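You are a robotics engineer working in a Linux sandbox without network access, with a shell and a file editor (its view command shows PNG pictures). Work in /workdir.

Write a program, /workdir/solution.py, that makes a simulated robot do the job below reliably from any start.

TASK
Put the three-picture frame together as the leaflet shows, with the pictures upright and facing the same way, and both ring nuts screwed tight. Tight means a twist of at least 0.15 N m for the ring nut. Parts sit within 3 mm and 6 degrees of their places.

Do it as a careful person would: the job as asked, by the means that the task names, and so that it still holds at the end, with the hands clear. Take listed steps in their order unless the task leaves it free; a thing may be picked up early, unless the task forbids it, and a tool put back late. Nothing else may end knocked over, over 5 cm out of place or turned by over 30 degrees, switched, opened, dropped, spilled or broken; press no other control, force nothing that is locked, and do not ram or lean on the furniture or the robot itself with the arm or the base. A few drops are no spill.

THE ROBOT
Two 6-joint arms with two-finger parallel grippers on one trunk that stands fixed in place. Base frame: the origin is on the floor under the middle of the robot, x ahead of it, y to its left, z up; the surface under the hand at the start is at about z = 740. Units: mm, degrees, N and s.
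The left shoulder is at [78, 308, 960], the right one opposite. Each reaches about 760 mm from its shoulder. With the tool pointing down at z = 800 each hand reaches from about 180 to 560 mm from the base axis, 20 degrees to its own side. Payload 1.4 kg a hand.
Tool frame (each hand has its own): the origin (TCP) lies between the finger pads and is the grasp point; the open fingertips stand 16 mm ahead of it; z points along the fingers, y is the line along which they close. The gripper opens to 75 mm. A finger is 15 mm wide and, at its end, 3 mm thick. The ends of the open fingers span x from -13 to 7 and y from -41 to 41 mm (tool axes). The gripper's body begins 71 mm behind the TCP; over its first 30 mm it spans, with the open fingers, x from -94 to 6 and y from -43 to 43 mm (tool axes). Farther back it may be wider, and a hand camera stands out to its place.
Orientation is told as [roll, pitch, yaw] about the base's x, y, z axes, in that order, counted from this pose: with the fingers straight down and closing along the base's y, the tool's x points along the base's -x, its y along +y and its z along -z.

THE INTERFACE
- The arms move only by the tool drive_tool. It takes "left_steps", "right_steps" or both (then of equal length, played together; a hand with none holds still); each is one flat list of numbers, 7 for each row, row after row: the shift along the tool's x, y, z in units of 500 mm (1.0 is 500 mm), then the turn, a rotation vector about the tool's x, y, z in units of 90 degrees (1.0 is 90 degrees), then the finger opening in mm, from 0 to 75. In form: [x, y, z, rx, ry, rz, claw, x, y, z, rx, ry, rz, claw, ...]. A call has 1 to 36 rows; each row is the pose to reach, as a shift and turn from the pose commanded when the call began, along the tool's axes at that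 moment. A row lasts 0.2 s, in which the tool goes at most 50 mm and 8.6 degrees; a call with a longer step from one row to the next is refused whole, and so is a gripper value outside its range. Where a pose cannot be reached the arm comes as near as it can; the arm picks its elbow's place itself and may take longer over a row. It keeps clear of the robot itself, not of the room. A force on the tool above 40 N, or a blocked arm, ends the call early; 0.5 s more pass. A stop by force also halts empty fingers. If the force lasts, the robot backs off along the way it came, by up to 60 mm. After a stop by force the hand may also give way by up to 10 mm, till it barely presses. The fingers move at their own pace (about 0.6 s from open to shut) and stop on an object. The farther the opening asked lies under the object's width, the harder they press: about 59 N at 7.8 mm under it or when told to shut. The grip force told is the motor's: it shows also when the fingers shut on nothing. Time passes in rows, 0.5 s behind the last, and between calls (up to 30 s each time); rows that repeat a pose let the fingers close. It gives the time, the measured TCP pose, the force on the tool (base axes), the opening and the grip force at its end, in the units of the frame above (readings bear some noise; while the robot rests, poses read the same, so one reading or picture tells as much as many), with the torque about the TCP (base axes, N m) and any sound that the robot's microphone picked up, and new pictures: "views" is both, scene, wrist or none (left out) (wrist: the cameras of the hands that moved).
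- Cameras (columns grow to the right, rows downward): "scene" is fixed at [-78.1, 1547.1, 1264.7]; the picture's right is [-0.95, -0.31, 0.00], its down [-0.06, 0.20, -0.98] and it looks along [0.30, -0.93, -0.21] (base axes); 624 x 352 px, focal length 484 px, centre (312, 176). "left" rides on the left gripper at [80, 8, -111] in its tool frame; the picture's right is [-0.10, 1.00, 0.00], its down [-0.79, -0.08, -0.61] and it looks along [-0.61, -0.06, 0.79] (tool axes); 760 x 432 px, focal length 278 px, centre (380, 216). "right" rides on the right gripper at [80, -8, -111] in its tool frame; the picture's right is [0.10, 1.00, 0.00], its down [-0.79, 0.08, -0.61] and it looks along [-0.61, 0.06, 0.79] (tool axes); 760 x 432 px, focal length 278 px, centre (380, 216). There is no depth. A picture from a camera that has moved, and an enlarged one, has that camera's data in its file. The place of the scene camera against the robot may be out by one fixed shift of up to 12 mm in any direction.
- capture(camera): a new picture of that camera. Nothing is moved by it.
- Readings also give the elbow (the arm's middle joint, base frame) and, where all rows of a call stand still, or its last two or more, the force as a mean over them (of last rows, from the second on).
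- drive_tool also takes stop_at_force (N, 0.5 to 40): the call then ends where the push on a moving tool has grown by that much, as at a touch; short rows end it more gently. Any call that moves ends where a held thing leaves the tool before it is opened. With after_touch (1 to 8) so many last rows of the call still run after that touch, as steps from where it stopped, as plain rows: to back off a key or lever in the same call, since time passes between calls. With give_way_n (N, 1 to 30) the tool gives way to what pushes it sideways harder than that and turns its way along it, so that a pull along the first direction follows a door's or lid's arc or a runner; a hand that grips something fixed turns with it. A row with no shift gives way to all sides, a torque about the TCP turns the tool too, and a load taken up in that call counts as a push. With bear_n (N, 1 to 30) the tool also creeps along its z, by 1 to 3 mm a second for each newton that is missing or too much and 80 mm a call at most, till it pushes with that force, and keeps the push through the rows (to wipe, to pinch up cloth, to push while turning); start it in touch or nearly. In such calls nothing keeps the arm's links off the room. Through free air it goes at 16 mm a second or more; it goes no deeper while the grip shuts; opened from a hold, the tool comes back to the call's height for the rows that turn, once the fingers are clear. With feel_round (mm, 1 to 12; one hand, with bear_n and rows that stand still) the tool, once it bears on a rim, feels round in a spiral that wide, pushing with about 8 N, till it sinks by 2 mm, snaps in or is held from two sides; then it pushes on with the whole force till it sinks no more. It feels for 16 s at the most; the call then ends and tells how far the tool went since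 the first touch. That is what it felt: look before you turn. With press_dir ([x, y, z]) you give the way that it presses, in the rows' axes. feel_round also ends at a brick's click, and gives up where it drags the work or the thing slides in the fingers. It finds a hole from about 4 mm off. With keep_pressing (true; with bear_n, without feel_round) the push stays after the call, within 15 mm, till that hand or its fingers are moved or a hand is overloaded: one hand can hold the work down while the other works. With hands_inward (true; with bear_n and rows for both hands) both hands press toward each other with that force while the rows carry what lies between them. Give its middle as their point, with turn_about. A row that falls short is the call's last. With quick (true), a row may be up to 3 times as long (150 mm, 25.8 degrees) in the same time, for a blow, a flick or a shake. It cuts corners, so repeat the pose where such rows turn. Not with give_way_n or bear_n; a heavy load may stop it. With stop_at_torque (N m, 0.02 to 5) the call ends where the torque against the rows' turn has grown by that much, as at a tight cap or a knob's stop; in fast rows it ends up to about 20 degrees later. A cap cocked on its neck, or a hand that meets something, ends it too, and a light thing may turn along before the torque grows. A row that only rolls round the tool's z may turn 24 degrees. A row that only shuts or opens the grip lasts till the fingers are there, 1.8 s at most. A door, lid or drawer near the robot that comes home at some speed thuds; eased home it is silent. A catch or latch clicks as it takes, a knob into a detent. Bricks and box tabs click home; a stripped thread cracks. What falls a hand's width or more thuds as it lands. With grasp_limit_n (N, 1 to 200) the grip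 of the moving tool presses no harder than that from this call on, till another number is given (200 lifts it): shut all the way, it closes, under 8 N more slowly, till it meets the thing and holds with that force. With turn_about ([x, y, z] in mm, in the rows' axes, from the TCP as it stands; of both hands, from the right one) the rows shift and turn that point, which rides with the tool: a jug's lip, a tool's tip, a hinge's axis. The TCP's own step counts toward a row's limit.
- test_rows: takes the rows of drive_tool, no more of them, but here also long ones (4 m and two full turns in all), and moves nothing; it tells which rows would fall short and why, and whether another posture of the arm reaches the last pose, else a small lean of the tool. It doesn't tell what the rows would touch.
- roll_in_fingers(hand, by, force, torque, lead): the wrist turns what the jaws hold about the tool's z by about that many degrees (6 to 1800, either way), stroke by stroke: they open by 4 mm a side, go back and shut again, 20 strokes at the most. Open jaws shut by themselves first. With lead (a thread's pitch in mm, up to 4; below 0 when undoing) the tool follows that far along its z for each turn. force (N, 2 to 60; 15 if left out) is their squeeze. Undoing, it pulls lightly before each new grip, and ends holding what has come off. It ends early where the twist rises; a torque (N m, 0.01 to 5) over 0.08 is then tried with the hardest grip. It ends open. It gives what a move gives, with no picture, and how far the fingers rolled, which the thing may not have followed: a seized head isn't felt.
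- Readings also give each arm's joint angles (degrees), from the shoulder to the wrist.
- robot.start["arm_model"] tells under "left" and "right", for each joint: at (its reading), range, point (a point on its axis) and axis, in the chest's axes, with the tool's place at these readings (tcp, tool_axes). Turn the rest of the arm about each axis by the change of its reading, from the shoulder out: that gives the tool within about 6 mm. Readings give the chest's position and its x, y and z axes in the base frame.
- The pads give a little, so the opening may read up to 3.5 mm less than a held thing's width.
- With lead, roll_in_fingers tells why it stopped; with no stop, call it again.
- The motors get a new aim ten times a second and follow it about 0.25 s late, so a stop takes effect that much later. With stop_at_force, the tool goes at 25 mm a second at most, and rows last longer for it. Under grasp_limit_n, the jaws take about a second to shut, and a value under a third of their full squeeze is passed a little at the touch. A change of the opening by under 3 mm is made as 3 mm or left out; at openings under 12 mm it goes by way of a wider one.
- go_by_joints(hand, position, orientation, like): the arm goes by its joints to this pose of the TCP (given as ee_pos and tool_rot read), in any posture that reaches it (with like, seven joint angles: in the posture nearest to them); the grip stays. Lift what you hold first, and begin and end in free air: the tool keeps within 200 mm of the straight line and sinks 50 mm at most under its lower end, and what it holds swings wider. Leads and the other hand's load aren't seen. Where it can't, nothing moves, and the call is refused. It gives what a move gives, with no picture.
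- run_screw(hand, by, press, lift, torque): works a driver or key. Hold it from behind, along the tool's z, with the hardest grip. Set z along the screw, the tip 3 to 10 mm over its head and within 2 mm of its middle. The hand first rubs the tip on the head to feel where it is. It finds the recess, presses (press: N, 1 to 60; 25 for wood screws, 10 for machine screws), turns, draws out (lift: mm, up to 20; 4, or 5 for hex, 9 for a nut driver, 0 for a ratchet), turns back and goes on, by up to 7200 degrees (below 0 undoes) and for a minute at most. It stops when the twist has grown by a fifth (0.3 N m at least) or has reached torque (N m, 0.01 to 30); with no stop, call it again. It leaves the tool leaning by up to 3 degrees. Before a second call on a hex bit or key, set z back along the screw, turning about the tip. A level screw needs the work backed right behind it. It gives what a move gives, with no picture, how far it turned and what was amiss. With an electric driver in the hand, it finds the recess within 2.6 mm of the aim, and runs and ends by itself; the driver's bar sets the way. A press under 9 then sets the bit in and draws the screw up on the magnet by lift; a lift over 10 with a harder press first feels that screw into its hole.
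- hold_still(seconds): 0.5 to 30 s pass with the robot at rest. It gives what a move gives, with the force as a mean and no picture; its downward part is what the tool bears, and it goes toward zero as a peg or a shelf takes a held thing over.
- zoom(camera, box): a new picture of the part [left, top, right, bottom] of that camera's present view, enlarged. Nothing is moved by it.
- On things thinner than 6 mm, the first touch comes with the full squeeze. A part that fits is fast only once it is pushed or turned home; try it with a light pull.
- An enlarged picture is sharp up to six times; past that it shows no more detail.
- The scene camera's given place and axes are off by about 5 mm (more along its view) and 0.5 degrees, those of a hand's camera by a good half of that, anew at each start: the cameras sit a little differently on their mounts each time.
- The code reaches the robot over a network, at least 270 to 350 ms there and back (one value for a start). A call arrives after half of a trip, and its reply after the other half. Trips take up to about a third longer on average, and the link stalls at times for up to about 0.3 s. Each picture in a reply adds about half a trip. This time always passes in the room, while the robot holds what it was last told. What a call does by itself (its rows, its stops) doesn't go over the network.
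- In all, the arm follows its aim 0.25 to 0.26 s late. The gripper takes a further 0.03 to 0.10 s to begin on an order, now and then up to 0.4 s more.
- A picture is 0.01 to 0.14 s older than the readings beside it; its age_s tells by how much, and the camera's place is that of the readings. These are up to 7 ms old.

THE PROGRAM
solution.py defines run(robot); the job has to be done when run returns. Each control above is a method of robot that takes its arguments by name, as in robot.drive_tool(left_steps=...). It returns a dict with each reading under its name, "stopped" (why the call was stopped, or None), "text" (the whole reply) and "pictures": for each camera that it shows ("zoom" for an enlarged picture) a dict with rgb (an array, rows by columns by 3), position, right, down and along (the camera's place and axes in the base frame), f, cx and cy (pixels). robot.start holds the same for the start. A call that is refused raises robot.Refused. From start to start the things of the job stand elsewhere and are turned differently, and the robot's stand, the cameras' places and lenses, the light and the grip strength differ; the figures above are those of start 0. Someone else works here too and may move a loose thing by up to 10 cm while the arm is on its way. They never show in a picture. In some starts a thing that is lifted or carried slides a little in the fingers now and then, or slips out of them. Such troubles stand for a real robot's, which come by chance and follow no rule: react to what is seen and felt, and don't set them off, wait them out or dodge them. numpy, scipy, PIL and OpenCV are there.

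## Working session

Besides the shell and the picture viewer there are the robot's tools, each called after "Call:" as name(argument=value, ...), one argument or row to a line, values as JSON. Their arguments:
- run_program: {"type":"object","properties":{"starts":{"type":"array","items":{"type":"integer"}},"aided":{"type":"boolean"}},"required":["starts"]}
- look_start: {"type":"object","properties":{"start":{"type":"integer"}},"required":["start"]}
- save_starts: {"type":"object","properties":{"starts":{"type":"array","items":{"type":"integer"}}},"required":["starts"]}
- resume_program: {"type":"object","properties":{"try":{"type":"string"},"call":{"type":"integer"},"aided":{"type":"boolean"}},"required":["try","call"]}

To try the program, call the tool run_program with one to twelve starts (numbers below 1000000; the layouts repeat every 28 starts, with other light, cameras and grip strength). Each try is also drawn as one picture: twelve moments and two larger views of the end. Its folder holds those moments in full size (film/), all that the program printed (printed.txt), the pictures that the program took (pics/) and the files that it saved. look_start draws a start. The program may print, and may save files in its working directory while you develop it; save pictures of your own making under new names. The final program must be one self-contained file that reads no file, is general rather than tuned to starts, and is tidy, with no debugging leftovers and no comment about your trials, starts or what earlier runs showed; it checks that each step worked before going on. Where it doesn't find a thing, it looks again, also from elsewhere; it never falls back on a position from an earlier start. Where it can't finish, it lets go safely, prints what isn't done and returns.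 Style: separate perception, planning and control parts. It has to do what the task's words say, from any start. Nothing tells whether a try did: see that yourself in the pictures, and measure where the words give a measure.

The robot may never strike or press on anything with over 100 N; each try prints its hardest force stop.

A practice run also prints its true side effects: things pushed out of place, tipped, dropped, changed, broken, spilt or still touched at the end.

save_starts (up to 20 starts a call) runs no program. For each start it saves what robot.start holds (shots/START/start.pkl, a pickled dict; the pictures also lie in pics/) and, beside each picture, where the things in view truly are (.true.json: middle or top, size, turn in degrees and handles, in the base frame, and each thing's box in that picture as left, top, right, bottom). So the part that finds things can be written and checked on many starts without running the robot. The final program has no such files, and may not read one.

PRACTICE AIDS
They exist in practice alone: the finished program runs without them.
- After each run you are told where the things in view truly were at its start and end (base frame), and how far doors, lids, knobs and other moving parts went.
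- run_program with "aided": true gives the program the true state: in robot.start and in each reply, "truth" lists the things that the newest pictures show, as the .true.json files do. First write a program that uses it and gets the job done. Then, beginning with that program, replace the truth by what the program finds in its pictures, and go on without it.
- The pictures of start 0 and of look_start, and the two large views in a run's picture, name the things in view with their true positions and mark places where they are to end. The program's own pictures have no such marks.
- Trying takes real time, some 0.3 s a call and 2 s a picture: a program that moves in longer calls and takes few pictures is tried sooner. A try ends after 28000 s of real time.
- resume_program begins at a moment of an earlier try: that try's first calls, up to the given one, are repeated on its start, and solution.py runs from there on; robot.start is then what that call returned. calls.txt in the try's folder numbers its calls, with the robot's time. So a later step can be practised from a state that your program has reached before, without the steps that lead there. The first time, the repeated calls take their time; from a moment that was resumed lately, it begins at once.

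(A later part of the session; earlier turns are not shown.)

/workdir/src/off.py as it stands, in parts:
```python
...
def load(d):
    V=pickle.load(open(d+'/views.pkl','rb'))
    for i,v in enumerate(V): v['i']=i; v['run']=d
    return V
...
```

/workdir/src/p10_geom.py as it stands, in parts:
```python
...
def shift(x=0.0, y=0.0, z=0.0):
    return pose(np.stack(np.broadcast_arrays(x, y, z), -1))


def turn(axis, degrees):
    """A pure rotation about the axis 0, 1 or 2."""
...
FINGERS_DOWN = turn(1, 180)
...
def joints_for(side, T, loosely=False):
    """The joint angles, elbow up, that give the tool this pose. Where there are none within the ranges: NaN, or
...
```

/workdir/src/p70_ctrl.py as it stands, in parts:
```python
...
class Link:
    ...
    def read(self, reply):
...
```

```bash
cd /workdir && cat src/p90_job.py src/dev_base.py src/dev_truth.py src/dev_post.py src/off.py
```

```text
# ======================================================================================================================
# The job
# ======================================================================================================================

class Assembly(Worker):
    """The steps of the leaflet."""

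    def spots(self, rests):
        """Places on the table, in front of the holder, where a thing may be put down to take it anew."""
        return [self.foot.pose @ shift(-105, y, TABLE - RAIL_TOP) @ turn(2, yaw) @ rest
                for y in (-70, 0, 70) for yaw in range(0, 360, 45) for rest in rests]

    def set_post(self, y):
        foot, grips = self.foot, post_grips()
        seats = [foot.pose @ shift(0, y, -SOCKET_DEPTH) @ turn(2, yaw) for yaw in (0, 180)]
        loose = [post for post in self.posts if post.carrier is None]
        costs = [self.planner.next_move(post, grips, seats).cost for post in loose]
        post = loose[np.argmin(np.minimum(costs, 2) + [np.linalg.norm(post.pose[:3, 3] - seats[0][:3, 3]) / 1000 for post in loose])]
        move = self.fetch(post, grips, seats, self.spots([np.eye(4)]))
        hand, seat = move.hand, inv(foot.pose) @ move.place
        seat = shift(0, y, 0) @ turn(2, 0 if seat[0, 0] > 0 else 180)

        def way(height):
            return foot.pose @ shift(z=height) @ seat

        def look(blocked):
            if blocked:
                self.world.jolted(hand)
                self.world.rests(post, np.zeros(3), 0, 0.3, foot)
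            self.check_hold(post, foot, also=apply(way(0), [(0, -30, 0), (0, 30, 0)]))

        self.carry(post, way(24))
        self.eyes[hand].fit(self.eyes[hand].shoot(), foot)
        for _ in range(3):
            if self.enter(post, way, np.zeros(3), look, (0.6, 0.9), 6.5, tries=3):
                break
            self.arms[hand].send(stack([self.arms[hand].commanded] * 3), bear_n=6, feel_round=3, press_dir=(-post.place[:3, 2]).tolist())
            note('felt', offset(way(0), post.pose))
            if offset(way(0), post.pose)[2] < -7:
                break
        else:
            raise Trouble("the post does not go into its socket")
        self.let_go(post, move.grip.opening, foot)
        self.look(hand, post, foot)
        note('POST', y, offset(way(-SOCKET_DEPTH), post.pose), truth_of('grooved post', post.pose[:3, 3] + (0, 0, 43)))
        self.world.put(post, shift(z=-SOCKET_DEPTH) @ seat, spread(0.25, 0.25, 0.1, 0.1, 0.1, 1.0), foot)
        self.standing[y] = post

    def sway(self, post):
        """Posts stand loosely in their sockets; one that is touched may lean."""
        upright = next(shift(0, y, -SOCKET_DEPTH) for y, other in self.standing.items() if other is post)
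        self.world.put(post, upright @ turn(2, 0 if post.place[0, 0] > 0 else 180), spread(0.25, 0.25, 0.1, 2.5, 2.5, 1.0), self.foot)

    def set_card(self, card, y):
        foot, top = self.foot, 86 - SOCKET_DEPTH
        posts = [self.standing[s] for s in SOCKETS if abs(s - y) < 45]
        move = self.fetch(card, card_grips(), [foot.pose @ stack([shift(0, y, 32), shift(0, y, top) @ turn(1, -14)])])
        hand, side = move.hand, -SENSE[move.hand.side]
        corner = np.array([-2.5, 35.0 * side, 0])

        def way(height):
            mouth = np.mean([apply(inv(foot.pose) @ post.pose, (0, 0, 86)) for post in posts], 0) if height > 99 else (0, y, top)
            return foot.pose @ pose(mouth) @ shift(-2.0, side * (34.2 - 0.2 * np.clip(height, -5, 0)), height) @ turn(1, -14) @ turn(0, -3 * side) @ pose(-corner)

        def look(blocked):
            if blocked:
                for post in posts:
                    self.sway(post)
            self.check_hold(card, *posts, also=apply(foot.pose, [(0, y - 50, top - 25), (0, y + 50, top - 25)]))

        def in_grooves():
            look(True)
            gaps = []
            for post in posts:
                edge = apply(inv(post.pose) @ card.pose, [(0, 35 * np.sign(post.place[1, 3] - y), z) for z in (0, 70)])
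                gaps.append(edge[0] + (edge[1] - edge[0]) * (86 - edge[0, 2]) / (edge[1, 2] - edge[0, 2]))
            note('  grooves', *gaps, *[offset(foot.pose, p.pose @ turn(2, 0 if p.place[0, 0] > 0 else 180))[3:5] for p in posts])
            return np.all(np.abs(gaps)[:, :2] < (2.5, 7.8))

        self.carry(card, shift(z=30) @ foot.pose @ shift(0, y, top))
        shot = self.eyes[hand].shoot()
        for body in (foot, *posts):
            self.eyes[hand].fit(shot, body)
        for _ in range(4):
            self.arms[hand].glide(way(22) @ inv(card.place), about=apply(card.place, corner), pace=8)
            if self.enter(card, way, corner, look, (0.6, 0.7), 8, tries=3):
                in_grooves()
                self.arms[hand].glide(foot.pose @ shift(0, y, top - 20) @ inv(card.place), about=apply(card.place, corner), pace=4, learn=0)
                if in_grooves():
                    break
            self.arms[hand].glide(shift(z=35) @ hand.pose, pace=6, learn=0)
        else:
            raise Trouble("the picture does not go into the grooves")
        self.arms[hand].glide(foot.pose @ shift(0, y, 33) @ inv(card.place), pace=5, learn=0)
        note('card in', offset(foot.pose @ shift(0, y, 0), card.pose))
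        self.let_go(card, WIDEST, foot)
        self.world.put(card, shift(0, y, 0), spread(0.6, 0.6, 3, 0.3, 0.5, 0.7), foot)
        for post in posts:
            self.sway(post)
        self.look(hand, card, foot, *posts)
        note('CARD', y, offset(foot.pose @ shift(0, y, 0), card.pose), *[offset(foot.pose, p.pose @ turn(2, 0 if p.place[0, 0] > 0 else 180))[3:5] for p in posts])


import pickle, traceback, time
np.set_printoptions(precision=2, suppress=True, linewidth=200)
VIEWS = []; NOTES = []
def note(*a):
    NOTES.append(' '.join(str(x) for x in a))
_fit = Eye.fit
def fit_logged(self, shot, body, shape=None, *a, **k):
    seen, _, doubt = self.world.expect(body, self.hand); bl = self.world.blockers(self.hand, body); t0 = time.process_time()
    f = _fit(self, shot, body, shape, *a, **k)
    name = 'fingers' if isinstance(body, Hand) else body.kind.name
    if not hasattr(shot, 'jpg'): shot.jpg = cv2.imencode('.jpg', shot.rgb[..., ::-1], [1, 97, cv2.IMWRITE_JPEG_SAMPLING_FACTOR, cv2.IMWRITE_JPEG_SAMPLING_FACTOR_444])[1]
    VIEWS.append(dict(jpg=shot.jpg, f=shot.f, cx=shot.centre[0] + .5, cy=shot.centre[1] + .5, name=name, side=self.hand.side, expected=seen, doubt=doubt, blockers=bl,
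                      seen=f.seen, support=f.support, found=f.found, opening=self.hand.opening, camera=self.hand.camera, reading=self.hand.reading.copy(), call=CALLS[0]))
    note('  v%d' % (len(VIEWS) - 1), self.hand.side[0], name, 'z%.1f' % (shot.f / 278), 'sup %.2f' % f.support, f.pieces, '' if f.found else 'LOST', offset(seen, f.seen), 'sd', np.sqrt(np.diag(doubt)).round(1), '%.1fs' % (time.process_time() - t0))
    return f
Eye.fit = fit_logged
CALLS = [0]; TRUTH = {}
_call = Link.call
def call_logged(self, control, **k):
    CALLS[0] += 1
    r = _call(self, control, **k)
    if r.get('truth'): TRUTH['last'] = r['truth']
    if r.get('stopped'): note('STOP', CALLS[0], r['stopped'][:110])
    return r
Link.call = call_logged
def dump():
    pickle.dump(VIEWS, open('views.pkl', 'wb')); open('notes.txt', 'w').write('\n'.join(NOTES) + '\n')
def truths(robot):
    T = {}
    for t in robot.start['truth']: T.setdefault(t['name'], []).append(t)
    return T
def true_pose(t, kind, sign=1):
    return pose(t['centre']) @ turn(2, t['yaw'] + 90) @ turn(1, sign * t['tilt']) @ pose(-kind.middle)
LOG = []
_send = Arm.send
def send_logged(self, poses, jaws=None, **options):
    r = _send(self, poses, jaws, **options); s = self.side
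    LOG.append(dict(call=CALLS[0], side=s, cmd=self.commanded.copy(), q=self.hand.reading.copy(), F=r[s + '_force'], M=r[s + '_moment'], w=r[s + '_grip_width'], g=r[s + '_gripper_force'], t=r['time']))
    return r
Arm.send = send_logged
_dump = dump
def dump():
    _dump(); pickle.dump(LOG, open('log.pkl', 'wb'))
np.set_printoptions(formatter={'float_kind': lambda x: '%.2f' % x})
def note(*a): NOTES.append(' '.join('%.2f' % x if isinstance(x, float) else str(x) for x in a))
def truth_survey(w):
    seen = {}
    for h in w.hands: w.arms[h].synchronise(); w.park(h); w.calibrate(h)
    for h in w.hands:
        for x, y in ((450, 260), (520, 60)):
            w.go(h, w.planner.viewpoint(h, np.array([x, -SENSE[h.side] * y, 750.]), 400, room=150)); w.eyes[h].shoot()
            for t in TRUTH['last']: seen[t['name'], tuple(t['centre'])] = t
        w.park(h)
    W = w.world; w.posts, w.nuts, w.cards = [], [], {}
    for (n, c), t in seen.items():
        if n == 'foot rail': w.foot = W.add(FOOT, shift(c[0], c[1], RAIL_TOP), spread(2, 2, .3, .1, .1, .5))
        flat = spread(2, 2, .3, .3, .3, 3)
        if n == 'grooved post': w.posts.append(W.add(POST, true_pose(t, POST), flat)); W.add(COLLAR, np.eye(4), 1e-4 * np.eye(6), w.posts[-1])
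        if n.endswith('picture'): w.cards[n.split()[1]] = o = W.add(CARD, true_pose(t, CARD), flat); W.add(STAND, np.eye(4), 1e-4 * np.eye(6), o)
        if n == 'head rail': w.head = W.add(HEAD, true_pose(t, HEAD) @ turn(2, 0), flat)
        if n == 'ring nut': w.nuts.append(W.add(NUT, true_pose(t, NUT, -1), spread([2] * 3, [4] * 3)))
        if n == 'picture frame leaflet': W.add(Kind('leaflet', None, [((-70, -215, 0), (70, 215, 270))]), shift(c[0], c[1], TABLE) @ turn(2, t['yaw'] + 90), np.eye(6))
def truth_of(name, near):
    c = [t for t in TRUTH['last'] if t['name'] == name]
    t = min(c, key=lambda t: np.linalg.norm(np.array(t['centre']) - near)) if c else None
    return t and (t['centre'], t['yaw'], t['tilt'])
import copy
class _P(pickle.Pickler):
    def persistent_id(self, o):
        if isinstance(o, Kind): return ('kind', o.name, o.bounds)
        if o is ROBOT[0]: return ('robot',)
        if isinstance(o, type) and globals().get(o.__name__) is o: return ('class', o.__name__)
class _U(pickle.Unpickler):
    def persistent_load(self, p):
        if p[0] == 'robot': return ROBOT[0]
        if p[0] == 'class': return globals()[p[1]]
        return next((k for k in globals().values() if isinstance(k, Kind) and k.name == p[1]), None) or Kind(p[1], None, p[2])
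ROBOT = [None]
def checkpoint(w, name):
    ROBOT[0] = w.link.robot; note('CHECKPOINT', name, 'call', CALLS[0])
    with open(name + '.pkl', 'wb') as f: _P(f).dump((w, CALLS[0]))
def restore(robot, blob):
    import io, base64, zlib
    ROBOT[0] = robot; w, CALLS[0] = _U(io.BytesIO(zlib.decompress(base64.b64decode(blob)))).load(); return w
def run(robot):
  try:
    w = Assembly(robot); W, P = w.world, w.planner; truth_survey(w); foot = w.foot; w.standing = {}
    for h in w.hands:
        for k in range(2):
            w.go(h, P.viewpoint(h, foot.pose[:3, 3] - (0, 60 * SENSE[h.side], 0), 260, np.array([.5, -(k * .6 - .7) * SENSE[h.side], -1]))); w.eyes[h].fit(w.eyes[h].shoot(), foot)
        w.park(h)
    for y in (-40.55, -121.6, 40.55, 121.6): w.set_post(y)
    checkpoint(w, 'posts')
    for n, y in (('elephant', 0), ('flower', 81.1), ('fish', -81.1)): w.set_card(w.cards[n], y)
    w.park(w.right); checkpoint(w, 'cards')
    m = w.fetch(w.head, head_grips(), [foot.pose @ stack([shift(z=70), shift(z=100)]) @ turn(2, a) for a in (0, 180)]); h = m.hand
    for T in (shift(380, -150, 1080) @ turn(2, 90) @ turn(1, -l) @ turn(2, r) for l in (90, 80, 70) for r in (90, -90, 60, -60, 0)):
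        q = h.joints_for(T @ inv(w.head.place))
        if np.isfinite(q).all():
            w.go(h, q); sc = robot.start['pictures']['scene']; d = w.head.pose[:3, 3] - sc['position']; u = sc['f'] * np.array([d @ sc['right'], d @ sc['down']]) / (d @ sc['along']) + (sc['cx'], sc['cy'])
            robot.zoom(camera='scene', box=np.r_[u - (78, 44), u + (78, 44)].tolist()); break
  except Exception: traceback.print_exc()
  finally: dump()
import sys,pickle,glob
exec(''.join(open(f).read() for f in sorted(glob.glob('/workdir/src/p[0-9]*.py'))))
np.set_printoptions(precision=2,suppress=True,linewidth=200)
def load(d):
    V=pickle.load(open(d+'/views.pkl','rb'))
    for i,v in enumerate(V): v['i']=i; v['run']=d
    return V
def shot_of(v): return Shot(dict(rgb=cv2.imdecode(v['jpg'],1)[...,::-1],f=v['f'],cx=v['cx'],cy=v['cy']))
def shape_of(v):
    if v['name']=='fingers': return finger_shape(v['opening'])
    return next(k for k in globals().values() if isinstance(k,Kind) and k.name==v['name']).shape
def draw(shot,shape,seen,bl,img=None,col=(0,255,0)):
    if img is None: img=np.ascontiguousarray(shot.rgb).copy()
    for e in shot.project(apply(seen,visible_pieces(shape,seen,shot,bl,8)[0])):
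        cv2.line(img,tuple(np.rint(e[0]*16).astype(int)),tuple(np.rint(e.mean(0)*16).astype(int)),col,1,cv2.LINE_AA,4)
    return img
def tile(ims,cols,name='view/a.png',scale=1):
    h=max(i.shape[0] for i in ims); w=max(i.shape[1] for i in ims)
    m=np.zeros((h*((len(ims)+cols-1)//cols),w*cols,3),np.uint8)
    for k,i in enumerate(ims): m[k//cols*h:k//cols*h+i.shape[0],k%cols*w:k%cols*w+i.shape[1]]=i
    cv2.imwrite(name,cv2.resize(m,None,fx=scale,fy=scale,interpolation=cv2.INTER_AREA)[...,::-1])
def picture(V,i,expected=False,plain=False):
    v=V[i]; sh=shot_of(v); img=np.ascontiguousarray(sh.rgb).copy()
    for u in V:
        if u['call']==v['call'] and not plain:
            if expected: draw(sh,shape_of(u),u['expected'],u['blockers'],img,(255,0,255))
            draw(sh,shape_of(u),u['seen'],u['blockers'],img,(0,255,0) if u['found'] else (255,0,0))
    img=np.ascontiguousarray(img[::-1,::-1]); cv2.putText(img,'v%d'%i,(4,18),0,.6,(255,0,255),2); return img
def bundle(make,G,free,views,rounds=3,give=1.0,tight=0.3):
    G=dict(G); nf=len(free)
    for it in range(rounds):
        H=np.zeros((nf,nf)); b=np.zeros(nf); tot=[]; sup=[]
        for v in views:
            sh=make(G,v); shs=[make({**G,k:G[k]+1e-3},v) for k in free]
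            shot=v.setdefault('shot',None) or shot_of(v); v['shot']=shot; S=v.get('spread',np.eye(6)*25)
            f=refine(sh,v['seen'],shot,v['blockers'],S,v.get('prior',v['seen']),(give,0.5)); v['seen']=seen=f.seen; sup.append(f.support); v['support']=f.support
            pc,ti=visible_pieces(sh,seen,shot,v['blockers'])
            if len(pc)<8: continue
            ends=shot.project(apply(seen,pc)); n=outward(ends); per=shot.f/apply(seen,pc.mean(1))[:,2]
            wh,st=edge_candidates(shot,ends,ti,int(np.clip(2*np.median(per),3,30))); noise=np.hypot(.35,.08*per)
            w=st*np.exp(-.5*(wh/((5 if it<rounds-2 else 3)*noise[:,None]))**2); k=w.argmax(1); i=np.arange(len(k)); r=wh[i,k]; w=w[i,k]/noise**2
            J=np.zeros((len(r),nf+6)); J[:,-6:]=pixel_jacobian(shot,seen,pc.mean(1),n)
            for j,s2 in enumerate(shs):
                p2,_=visible_pieces(s2,seen,shot,v['blockers'])
                if len(p2)==len(pc): J[:,j]=np.clip(((shot.project(apply(seen,p2)).mean(1)-ends.mean(1))*n).sum(1)/1e-3,-30,30)
            tot.append(np.sqrt((w*r*r/per**2).sum()/w.sum()))
            A=J.T@(w[:,None]*J); c=J.T@(w*r); Si=np.linalg.inv(S); K=np.linalg.inv(A[-6:,-6:]+Si); c6=c[-6:]+Si@offset(seen,v.get('prior',seen))
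            H+=A[:-6,:-6]-A[:-6,-6:]@K@A[-6:,:-6]; b+=c[:-6]-A[:-6,-6:]@K@c6
        H+=np.eye(nf)*tight; x=np.linalg.solve(H,b); sd=np.sqrt(np.diag(np.linalg.inv(H)))
        for j,k in enumerate(free): G[k]+=x[j]
        if it in(0,rounds-1): print('rms mm %.3f sup %.3f'%(np.mean(tot),np.mean(sup)),' '.join('%s=%.2f(%.2f)'%(k,G[k],sd[j]) for j,k in enumerate(free)))
    return G
if __name__=='__main__' and sys.argv[0].endswith('off.py'):
    a=sys.argv[1:]; flags=[x for x in a if x[0]=='-']; a=[x for x in a if x[0]!='-']; V=load(a[0]); ids=[int(x) for x in a[1:]]
    tile([picture(V,i,'-e' in flags,'-p' in flags) for i in ids],1 if len(ids)==1 else 2 if len(ids)<=4 else 3,scale=1 if len(ids)==1 else 0.9 if len(ids)<=4 else 0.62)
```

View /workdir/start0/pics/000_scene.png

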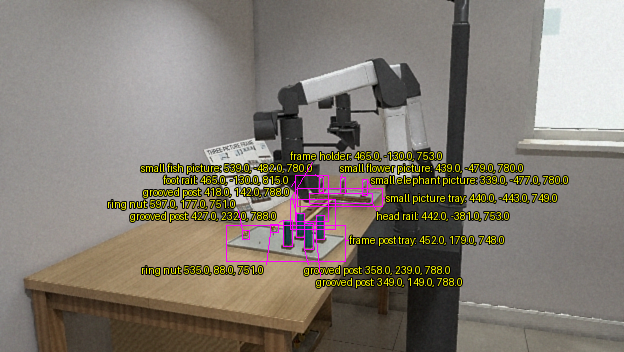

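```bash
cd /workdir && ls runs runs/018_start4 runs/018_start4/film | head -80; ./nt 018_start4 | tail -90 | cut -c1-125
```

```text
runs:
002_start8
003_start8
004_start8
005_start2
006_start3
007_start10
007_start2
007_start4
008_start10
009_start10
010_start10
011_start13
011_start7
012_start10
012_start2
013_start10
014_start10
015_start10
015_start4
016_start10
016_start4
017_start18
018_start10
018_start4

runs/018_start4:
calls.txt
film
film.png
log.pkl
notes.txt
pics
posts.pkl
printed.txt
solution.py
views.pkl

runs/018_start4/film:
00_0s.png
01_27s.png
02_61s.png
03_94s.png
04_121s.png
05_153s.png
06_214s.png
07_274s.png
08_339s.png
09_461s.png
10_574s.png
11_702s.png
  hover [0.94 -1.91] 6.07 -> [0.80 -1.37] 5.98 [-0.12 0.46 0.06] q4 54 [0.30 -0.46]
  hover [-0.74 2.47] 1.26 -> [-0.58 2.92] 1.35 [0.12 0.36 -0.15] q4 54 [0.30 -0.46]
  hover [-0.97 1.76] 4.02 -> [-1.01 3.47] 3.15 [-0.65 0.23 -0.26] q4 54 [0.30 -0.46]
  hover [0.86 0.46] 7.80 -> [0.92 0.93] 7.49 [-0.03 0.13 -0.08] q4 53 [0.30 -0.46]
  PECK c181 [-1.55 -0.68] -2.87 [-0.42 -0.35 0.14]
  seen [-0.96 -2.75] -0.37 [-0.17 -0.41 0.23]
  PECK c184 [-0.60 -0.01] -1.24 [-1.11 -0.33 0.09]
  seen [-0.48 -0.96] -0.11 [-1.19 -0.32 0.20]
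  PECK c187 [-1.05 -0.36] -0.80 [-0.59 -0.58 -0.08]
  seen [-0.64 -0.92] -0.14 [-0.48 -0.57 -0.03]
felt [4.52 -2.77 -2.51 -4.23 -4.17 -1.87]
  hover [-3.53 1.95] -0.70 -> [-3.86 0.87] -1.19 [-1.28 -3.22 -0.45] q4 66 [0.38 -0.49]
  hover [-1.20 3.17] -10.65 -> [-1.75 2.55] -10.89 [-0.58 -1.83 -0.18] q4 66 [0.38 -0.49]
  hover [-0.14 4.51] -10.81 -> [-1.77 3.39] -11.19 [-0.85 -2.05 -0.13] q4 67 [0.38 -0.49]
  hover [-2.39 2.05] -11.99 -> [-1.68 2.14] -11.22 [-1.12 -1.26 -0.08] q4 67 [0.38 -0.49]
  PECK c202 [-1.94 1.74] -12.37 [-1.86 -1.88 -0.09]
POST 121.60 [0.59 0.41 1.60 -0.94 -6.49 -0.28] ([510.0, -5.0, 811.0], -90.0, 8)
CHECKPOINT posts call 205
move picture 0.12 right lean 25 70.00 [515.01 -129.85 809.08] True
  near [0.98 -0.89 3.51 -0.67 0.41 0.35]
take picture right miss [-3.70 -1.21 -0.24 0.13 -0.51 -0.17] width 68.70
  hover [0.32 -0.46] 10.98 -> [-0.57 -0.00] 11.89 [0.33 -1.81 -0.42] q4 103 [0.63 0.02]
  hover [-0.06 1.75] 6.09 -> [-0.06 2.20] 5.79 [-0.07 0.34 -0.02] q4 101 [0.63 0.02]
  hover [-0.75 1.44] 7.20 -> [-0.49 1.59] 7.35 [0.16 -0.15 0.04] q4 101 [0.63 0.02]
  hover [-0.66 1.25] 5.46 -> [-0.51 1.38] 5.51 [-0.02 0.06 0.29] q4 101 [0.63 0.02]
  PECK c232 [-8.08 -1.86] -1.09 [0.92 -2.08 -0.01]
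  seen [-7.97 -1.02] -0.54 [0.96 -2.27 -0.06]
  PECK c235 [-10.09 -2.64] -4.21 [0.94 -1.76 0.27]
  seen [-10.43 -5.42] -3.73 [1.13 -1.82 0.30]
  PECK c238 [-10.00 -1.10] -0.62 [0.38 -2.50 0.38]
  seen [-9.81 1.00] -0.28 [0.25 -2.69 0.24]
  hover [-0.73 -0.20] 7.49 -> [0.06 -0.46] 7.44 [0.18 -0.27 0.04] q4 100 [0.63 0.02]
  PECK c245 [-5.48 -0.95] -9.30 [0.41 -0.67 0.18]
  grooves [0.02 5.08 86.00] [0.13 -5.90 86.00] [-0.43 0.20] [-0.12 0.08]
  grooves [0.58 5.84 86.00] [0.84 -5.60 86.00] [0.17 -1.01] [0.13 -1.86]
card in [0.36 0.57 35.10 0.21 -0.22 0.09]
CARD 0 [-0.01 -0.00 0.87 0.01 -0.72 -0.02] [0.01 0.27] [-0.14 0.18]
move picture 0.13 right lean 30 70.00 [514.72 -48.90 809.00] True
  near [-0.53 -0.09 1.14 0.01 0.18 -0.89]
take picture right miss [-0.96 0.32 0.01 -0.23 0.14 -0.12] width 68.70
  hover [0.73 -1.31] 8.99 -> [1.50 -1.32] 9.20 [0.20 -0.40 -0.18] q4 95 [0.57 0.06]
  hover [-0.12 1.89] 4.98 -> [-0.15 2.12] 5.06 [0.01 0.35 -0.16] q4 95 [0.57 0.06]
  hover [-1.42 1.07] 5.24 -> [-1.34 1.57] 5.08 [0.15 0.28 -0.20] q4 94 [0.57 0.06]
  hover [-1.33 0.80] 6.16 -> [-1.08 0.64] 6.40 [0.39 0.05 -0.17] q4 95 [0.57 0.06]
  PECK c278 [-9.47 -4.21] -4.08 [0.81 -2.17 -0.19]
  seen [-9.15 -3.96] -3.07 [0.86 -2.25 -0.17]
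  PECK c281 [-2.12 -1.48] -8.26 [0.06 -0.57 0.32]
  grooves [-0.05 5.36 86.00] [-0.42 -5.60 86.00] [-0.42 -1.65] [-0.22 -1.61]
  grooves [0.56 5.18 86.00] [0.07 -5.85 86.00] [0.13 -0.59] [0.27 -0.31]
card in [1.61 0.55 36.29 0.36 -0.50 0.18]
CARD 81.10 [0.21 0.00 0.86 -0.11 -0.76 0.52] [-0.07 0.49] [-0.11 0.20]
move picture 0.13 right lean 30 70.00 [513.65 -211.18 809.04] True
  near [-1.65 0.04 -1.07 -0.05 0.12 -0.01]
take picture right miss [-2.49 -0.26 -1.51 -0.20 -0.25 -0.47] width 69.00
  hover [-1.04 -0.15] 6.58 -> [-0.84 -0.04] 6.44 [0.11 -0.29 -0.32] q4 115 [0.67 -0.04]
  PECK c305 [-7.62 -1.27] -4.10 [0.64 -1.44 -0.28]
  seen [-7.43 -0.94] -4.84 [0.71 -1.55 -0.17]
  PECK c308 [-10.53 -1.78] -4.54 [0.84 -2.25 -0.29]
  seen [-9.20 -1.24] -6.91 [0.68 -2.21 -0.00]
  PECK c311 [-8.94 -1.81] -6.37 [0.71 -1.58 0.12]
  seen [-12.00 -2.71] -5.38 [0.75 -1.82 0.02]
  hover [-0.60 0.03] 5.92 -> [-1.61 -0.74] 5.14 [0.17 0.04 -0.31] q4 114 [0.67 -0.04]
  hover [-0.38 2.67] 5.14 -> [-0.81 3.51] 4.51 [-0.24 0.33 -0.28] q4 114 [0.67 -0.04]
  hover [0.13 0.84] 6.47 -> [-0.18 0.44] 6.32 [-0.08 0.16 -0.00] q4 114 [0.67 -0.04]
  PECK c324 [-6.90 -1.34] -1.18 [0.38 -2.13 0.26]
  seen [-5.57 -0.83] 0.07 [0.33 -1.99 0.18]
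  PECK c328 [-8.27 0.86] -0.47 [0.34 -2.34 0.18]
  seen [-7.48 1.50] 0.20 [0.36 -2.56 0.04]
  PECK c332 [-7.63 -0.87] -2.66 [0.20 -1.95 0.40]
  seen [-7.01 -0.71] -2.45 [0.11 -1.85 0.44]
  hover [-0.18 -0.03] 7.59 -> [-1.06 -0.74] 8.22 [-0.27 -0.21 0.10] q4 114 [0.67 -0.04]
  hover [-2.12 1.24] 5.62 -> [-2.27 1.82] 5.49 [0.13 0.17 -0.06] q4 114 [0.67 -0.04]
  hover [0.12 0.68] 7.39 -> [-0.04 0.93] 7.45 [0.15 -0.04 0.08] q4 114 [0.67 -0.04]
  PECK c345 [-6.79 -1.89] -3.14 [0.44 -1.55 0.45]
  seen [-6.32 -1.72] -2.81 [0.37 -1.56 0.48]
  PECK c348 [-7.50 -0.99] -2.98 [0.43 -1.92 0.49]
  seen [-6.97 -0.96] -2.81 [0.35 -1.89 0.52]
  PECK c351 [-7.88 0.33] 0.13 [0.39 -2.50 0.52]
  seen [-7.54 0.97] 0.56 [0.43 -2.72 0.42]
  hover [-1.39 -0.70] 6.89 -> [-2.13 -2.69] 8.31 [0.30 -0.04 -0.04] q4 114 [0.68 -0.04]
  hover [-0.73 1.37] 5.48 -> [-0.76 1.79] 6.13 [-0.21 0.07 0.14] q4 115 [0.68 -0.04]
  hover [-0.18 1.56] 6.14 -> [-0.30 1.38] 6.44 [-0.14 0.19 0.31] q4 115 [0.68 -0.04]
  hover [-0.26 0.93] 7.01 -> [-0.39 0.89] 7.55 [-0.19 0.06 0.40] q4 115 [0.68 -0.04]
  PECK c367 [-7.40 -0.38] 1.08 [0.45 -2.34 0.07]
  seen [-7.01 0.46] 0.63 [0.44 -2.53 -0.02]
  PECK c371 [-6.97 -0.36] -2.91 [0.49 -1.94 0.21]
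  seen [-6.30 -0.58] -2.99 [0.47 -1.71 0.24]
  PECK c374 [-7.33 0.39] 0.30 [0.43 -2.54 0.20]
  seen [-7.08 0.87] 0.63 [0.43 -2.74 0.21]
  v115 r post z2.1 sup 0.43 30 LOST [-2.57 0.4   v120 r post z2.0 sup 0.45 33 LOST [1.46 -3.1   v152 r post z2.0 sup 0.47 35 
```

```bash
cd /workdir && grep -n -A4 'PECK c232\|PECK c305\|PECK c324\|PECK c245' runs/018_start4/notes.txt | grep picture | cut -c1-60; python3 - <<'E'
import pickle,numpy as np
np.set_printoptions(precision=1,suppress=True,linewidth=200)
L=pickle.load(open('/workdir/runs/018_start4/log.pkl','rb'))
for l in L:
    if 226<=l['call']<=250: print(l['call'],l['cmd'][:3,3],l['q'],np.array(l['F']),np.array(l['M']))
E
```

```text
190-  v113 r picture z2.1 sup 0.93 49  [-0.16 -0.04 0.24 -0.
209-  v125 r picture z2.3 sup 0.91 49  [0.07 -0.10 -0.09 -0.
282-  v175 r picture z2.1 sup 0.92 47  [-0.02 0.04 0.09 0.10
309-  v193 r picture z2.0 sup 0.93 49  [0.01 -0.06 -0.12 -0.
226 [ 500.2 -127.7  948.2] [ 22.9  18.3 100.9  19.4 100.5  20.9] [3.4 0.5 1. ] [-0.1  0.  -0. ]
228 [ 511.9 -131.4  958.3] [ 22.5  19.2  96.5  22.8 100.5  20.8] [-3.8 -1.8 -0.7] [ 0.1 -0.1  0. ]
229 [ 500.4 -127.7  947.7] [ 23.   18.5 101.   19.5 100.5  20.7] [3.9 2.3 1.1] [-0.   0.1 -0. ]
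231 [ 512.2 -131.4  958.7] [ 22.6  18.8  96.9  22.5 100.4  20.7] [-4.7 -1.1 -2.2] [ 0.  -0.1  0. ]
232 [ 493.6 -128.6  922.6] [ 23.1  17.8 104.6  14.3 100.7  21.1] [-0.2 -0.5  1.6] [-0.1  0.   0.1]
234 [ 512.1 -131.1  957.5] [ 22.4  19.5  96.1  23.3 100.3  20.8] [-3.6 -0.3 -1.9] [-0.  -0.1  0. ]
235 [ 493.1 -128.3  922. ] [ 23.1  18.4 104.4  14.3 100.3  20.8] [ 0.2 -0.1  2.9] [ 0.  0. -0.]
237 [ 511.8 -134.8  958. ] [ 21.9  19.1  96.6  23.  100.2  20.7] [-3.4 -0.6 -0.7] [-0.  -0.1 -0. ]
238 [ 493.  -131.2  921.6] [ 23.1  18.1 104.5  14.1 101.1  20.4] [ 2.4 -0.3  3.2] [-0.1  0.   0. ]
240 [ 504.8 -132.5  982. ] [ 22.8  16.   99.1  21.5 101.1  20.3] [ 0.   0.5 -2.4] [ 0.  -0.1 -0. ]
241 [ 497.1 -126.9  958.1] [ 23.4  17.1  99.   22.9 101.   21.1] [-0.9  0.7  1. ] [-0. -0. -0.]
242 [ 502.1 -131.1  937.8] [ 22.8  18.8 100.4  19.8 100.4  21. ] [0.9 2.  1.8] [-0.  0. -0.]
244 [ 512.5 -132.3  956.3] [ 22.3  19.8  96.1  23.4 100.3  20.9] [-4.6 -1.7 -1.4] [ 0.  -0.1 -0. ]
245 [ 493.6 -129.1  920.5] [ 23.   18.9 104.4  15.2 100.3  20.8] [1.7 0.  4. ] [-0.1  0.2 -0.1]
247 [ 515.3 -128.6  912.9] [21.5 33.8 79.1 40.5 97.3 20.6] [-6.1 -2.1 -1.6] [-0.  -0.1 -0. ]
249 [ 514.9 -129.7  885.4] [21.4 34.9 82.6 35.7 97.4 21.4] [-1.   0.5  0.4] [-0.   0.1  0. ]
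250 [ 514.9 -129.7  885.4] [21.4 35.3 82.6 35.8 97.4 21.4] [-4.3 -0.9  0.2] [-0.  0. -0.]
```

```bash
cd /workdir && python3 src/off.py runs/018_start4 110 113 175 193
```

```text
(no output)
```

View /workdir/view/a.png

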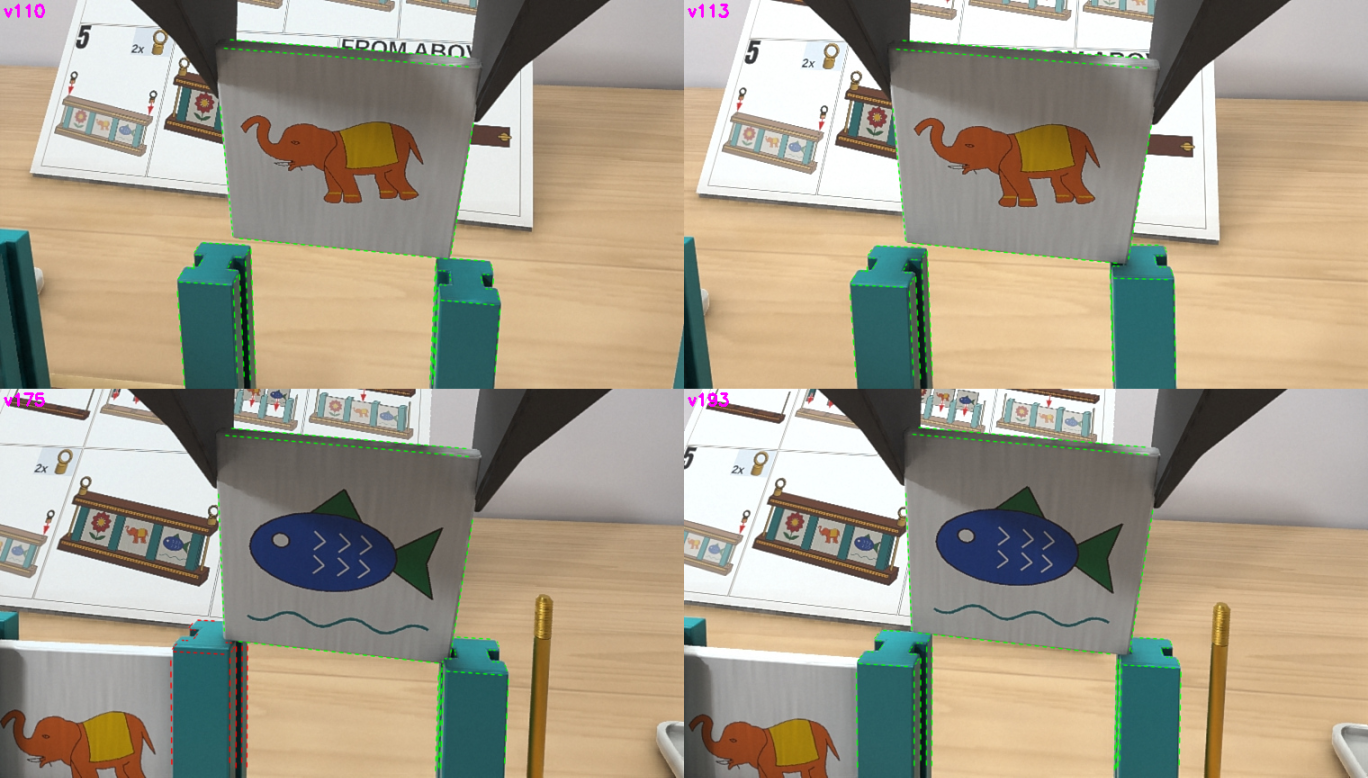

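```bash
cd /workdir && cat > dev/lay.py <<'E'
import json,glob,numpy as np
def layout(s):
    T={}
    for f in glob.glob(f'/workdir/shots/{s}/pics/*.true.json'):
        d=json.load(open(f)); d=d if isinstance(d,list) else d.get('things',d)
        for t in d: T[t['name'],tuple(t['centre'])]=t
    R={}
    for (n,c),t in T.items(): R.setdefault(n,[]).append(t)
    return R
if __name__=='__main__':
    for s in range(20):
        R=layout(s); f=lambda n:' '.join('%d,%d,%d/%d/%d'%(*t['centre'],t['yaw'],t.get('tilt',0)) for t in R.get(n,[]))
        print(s,'foot',f('foot rail'),'| tray',f('frame post tray'),'| nuts',f('ring nut'),'| head',f('head rail'))
E
python3 dev/lay.py
python3 - <<'E'
exec(''.join(open(f).read() for f in ['/workdir/src/p10_geom.py']))
for x,y in ((515,11),(515,61),(515,-121),(465,11),(465,61),(415,11),(515,161)):
    side='left' if y>0 else 'right'
    out=[]
    for lean in (0,10,15,20,25,30):
        best=0
        for d in range(0,360,30):
            a=np.arange(-270,270,5.)
            T=shift(x,y,890)@turn(2,a)@turn(1,-lean)@turn(2,d)@FINGERS_DOWN
            q=joints_for(side,T); ok=np.isfinite(q).all(1)&(np.nan_to_num(q[:,2])>40)&(np.abs(np.nan_to_num(q[:,5]))<108)
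            run=m=0
            for o in ok: run=run+1 if o else 0; m=max(m,run)
            if m>best: best,bd=m,d
        out.append('%d:%d(%d)'%(lean,best*5,bd if best else 0))
    print(x,y,out)
E
```

```text
0 foot 465,-130,815/-90/0 | tray 452,179,748/-96/0 | nuts 597,177,751/-161/105 535,88,751/-138/105 | head 442,-381,753/-2/0
1 foot 465,-80,815/-90/0 | tray 457,258,748/-94/0 | nuts 551,104,746/113/105 606,214,753/155/92 | head 437,-356,753/5/0
2 foot 415,-130,815/-90/0 | tray 400,183,748/-92/0 | nuts 493,162,751/-165/105 527,235,751/62/105 | head 396,-397,753/6/0
3 foot  | tray 396,278,748/-75/0 | nuts 554,254,754/110/88 528,298,751/-66/105 | head 381,-351,753/-2/0
4 foot 515,-130,815/-90/0 | tray 473,179,748/-94/0 | nuts 589,131,751/-65/105 572,195,751/-30/105 | head 478,-401,753/-4/0
5 foot  | tray 439,279,748/-96/0 | nuts 540,260,751/-100/105 590,292,754/64/88 | head 449,-287,753/-2/0
6 foot  | tray 470,340,748/-90/0 | nuts 561,299,751/177/105 592,347,751/8/105 | head 526,-251,753/0/0
7 foot  | tray 500,190,748/-90/0 | nuts 570,240,763/-90/0 664,75,746/-66/102 | head 511,-402,753/0/0
8 foot 465,-80,815/-90/0 | tray 422,243,748/-92/0 | nuts 518,157,751/-115/105 651,279,746/24/105 | head 424,-333,753/-2/0
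9 foot 415,-30,815/-90/0 | tray 419,332,748/-93/0 | nuts 551,329,751/168/105 576,135,746/167/105 | head 380,-290,753/4/0
10 foot 465,20,815/-90/0 | tray 452,353,748/-89/0 | nuts 562,218,746/-179/105 539,367,751/-123/105 | head 434,-250,753/3/0
11 foot  | tray 505,271,748/-89/0 | nuts 653,322,752/19/98 576,233,763/-89/0 | head 470,-294,753/6/0
12 foot  | tray 489,237,748/-93/0 | nuts 622,204,751/82/105 637,62,746/117/105 | head 493,-378,753/0/0
13 foot 465,-80,815/-90/0 | tray 451,216,748/-88/0 | nuts 527,153,751/-43/105 537,216,751/41/105 | head 429,-328,753/0/0
14 foot 465,20,815/-90/0 | tray 442,361,748/-94/0 | nuts 514,356,751/161/105 633,201,746/7/105 | head 440,-244,753/4/0
15 foot  | tray 406,336,748/-92/0 | nuts 556,331,752/172/100 522,264,751/-16/105 | head 392,-259,753/7/0
16 foot  | tray 434,198,748/-99/0 | nuts 636,195,746/2/105 519,127,751/-53/105 | head 437,-410,753/5/0
17 foot 465,-30,815/-90/0 | tray 484,340,748/-88/0 | nuts 586,319,751/-14/105 572,265,751/77/105 | head 448,-297,753/3/0
18 foot 465,-80,815/-90/0 | tray 426,226,748/-94/0 | nuts 531,192,751/-121/105 560,275,751/39/105 | head 437,-344,753/3/0
19 foot  | tray 391,411,748/-98/0 | nuts 509,369,751/108/105 473,418,751/118/105 | head 404,-201,753/-4/0
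515 11 ['0:0(0)', '10:15(90)', '15:40(60)', '20:70(60)', '25:95(30)', '30:115(30)']
515 61 ['0:0(0)', '10:45(60)', '15:90(30)', '20:115(30)', '25:140(0)', '30:150(0)']
515 -121 ['0:25(0)', '10:190(0)', '15:180(0)', '20:180(0)', '25:175(0)', '30:175(0)']
465 11 ['0:15(0)', '10:75(30)', '15:145(0)', '20:160(0)', '25:165(0)', '30:165(0)']
465 61 ['0:50(0)', '10:215(0)', '15:215(0)', '20:200(0)', '25:195(0)', '30:185(0)']
415 11 ['0:75(0)', '10:220(0)', '15:215(0)', '20:210(0)', '25:200(0)', '30:195(0)']
515 161 ['0:45(0)', '10:220(0)', '15:210(0)', '20:195(0)', '25:190(0)', '30:180(0)']
```

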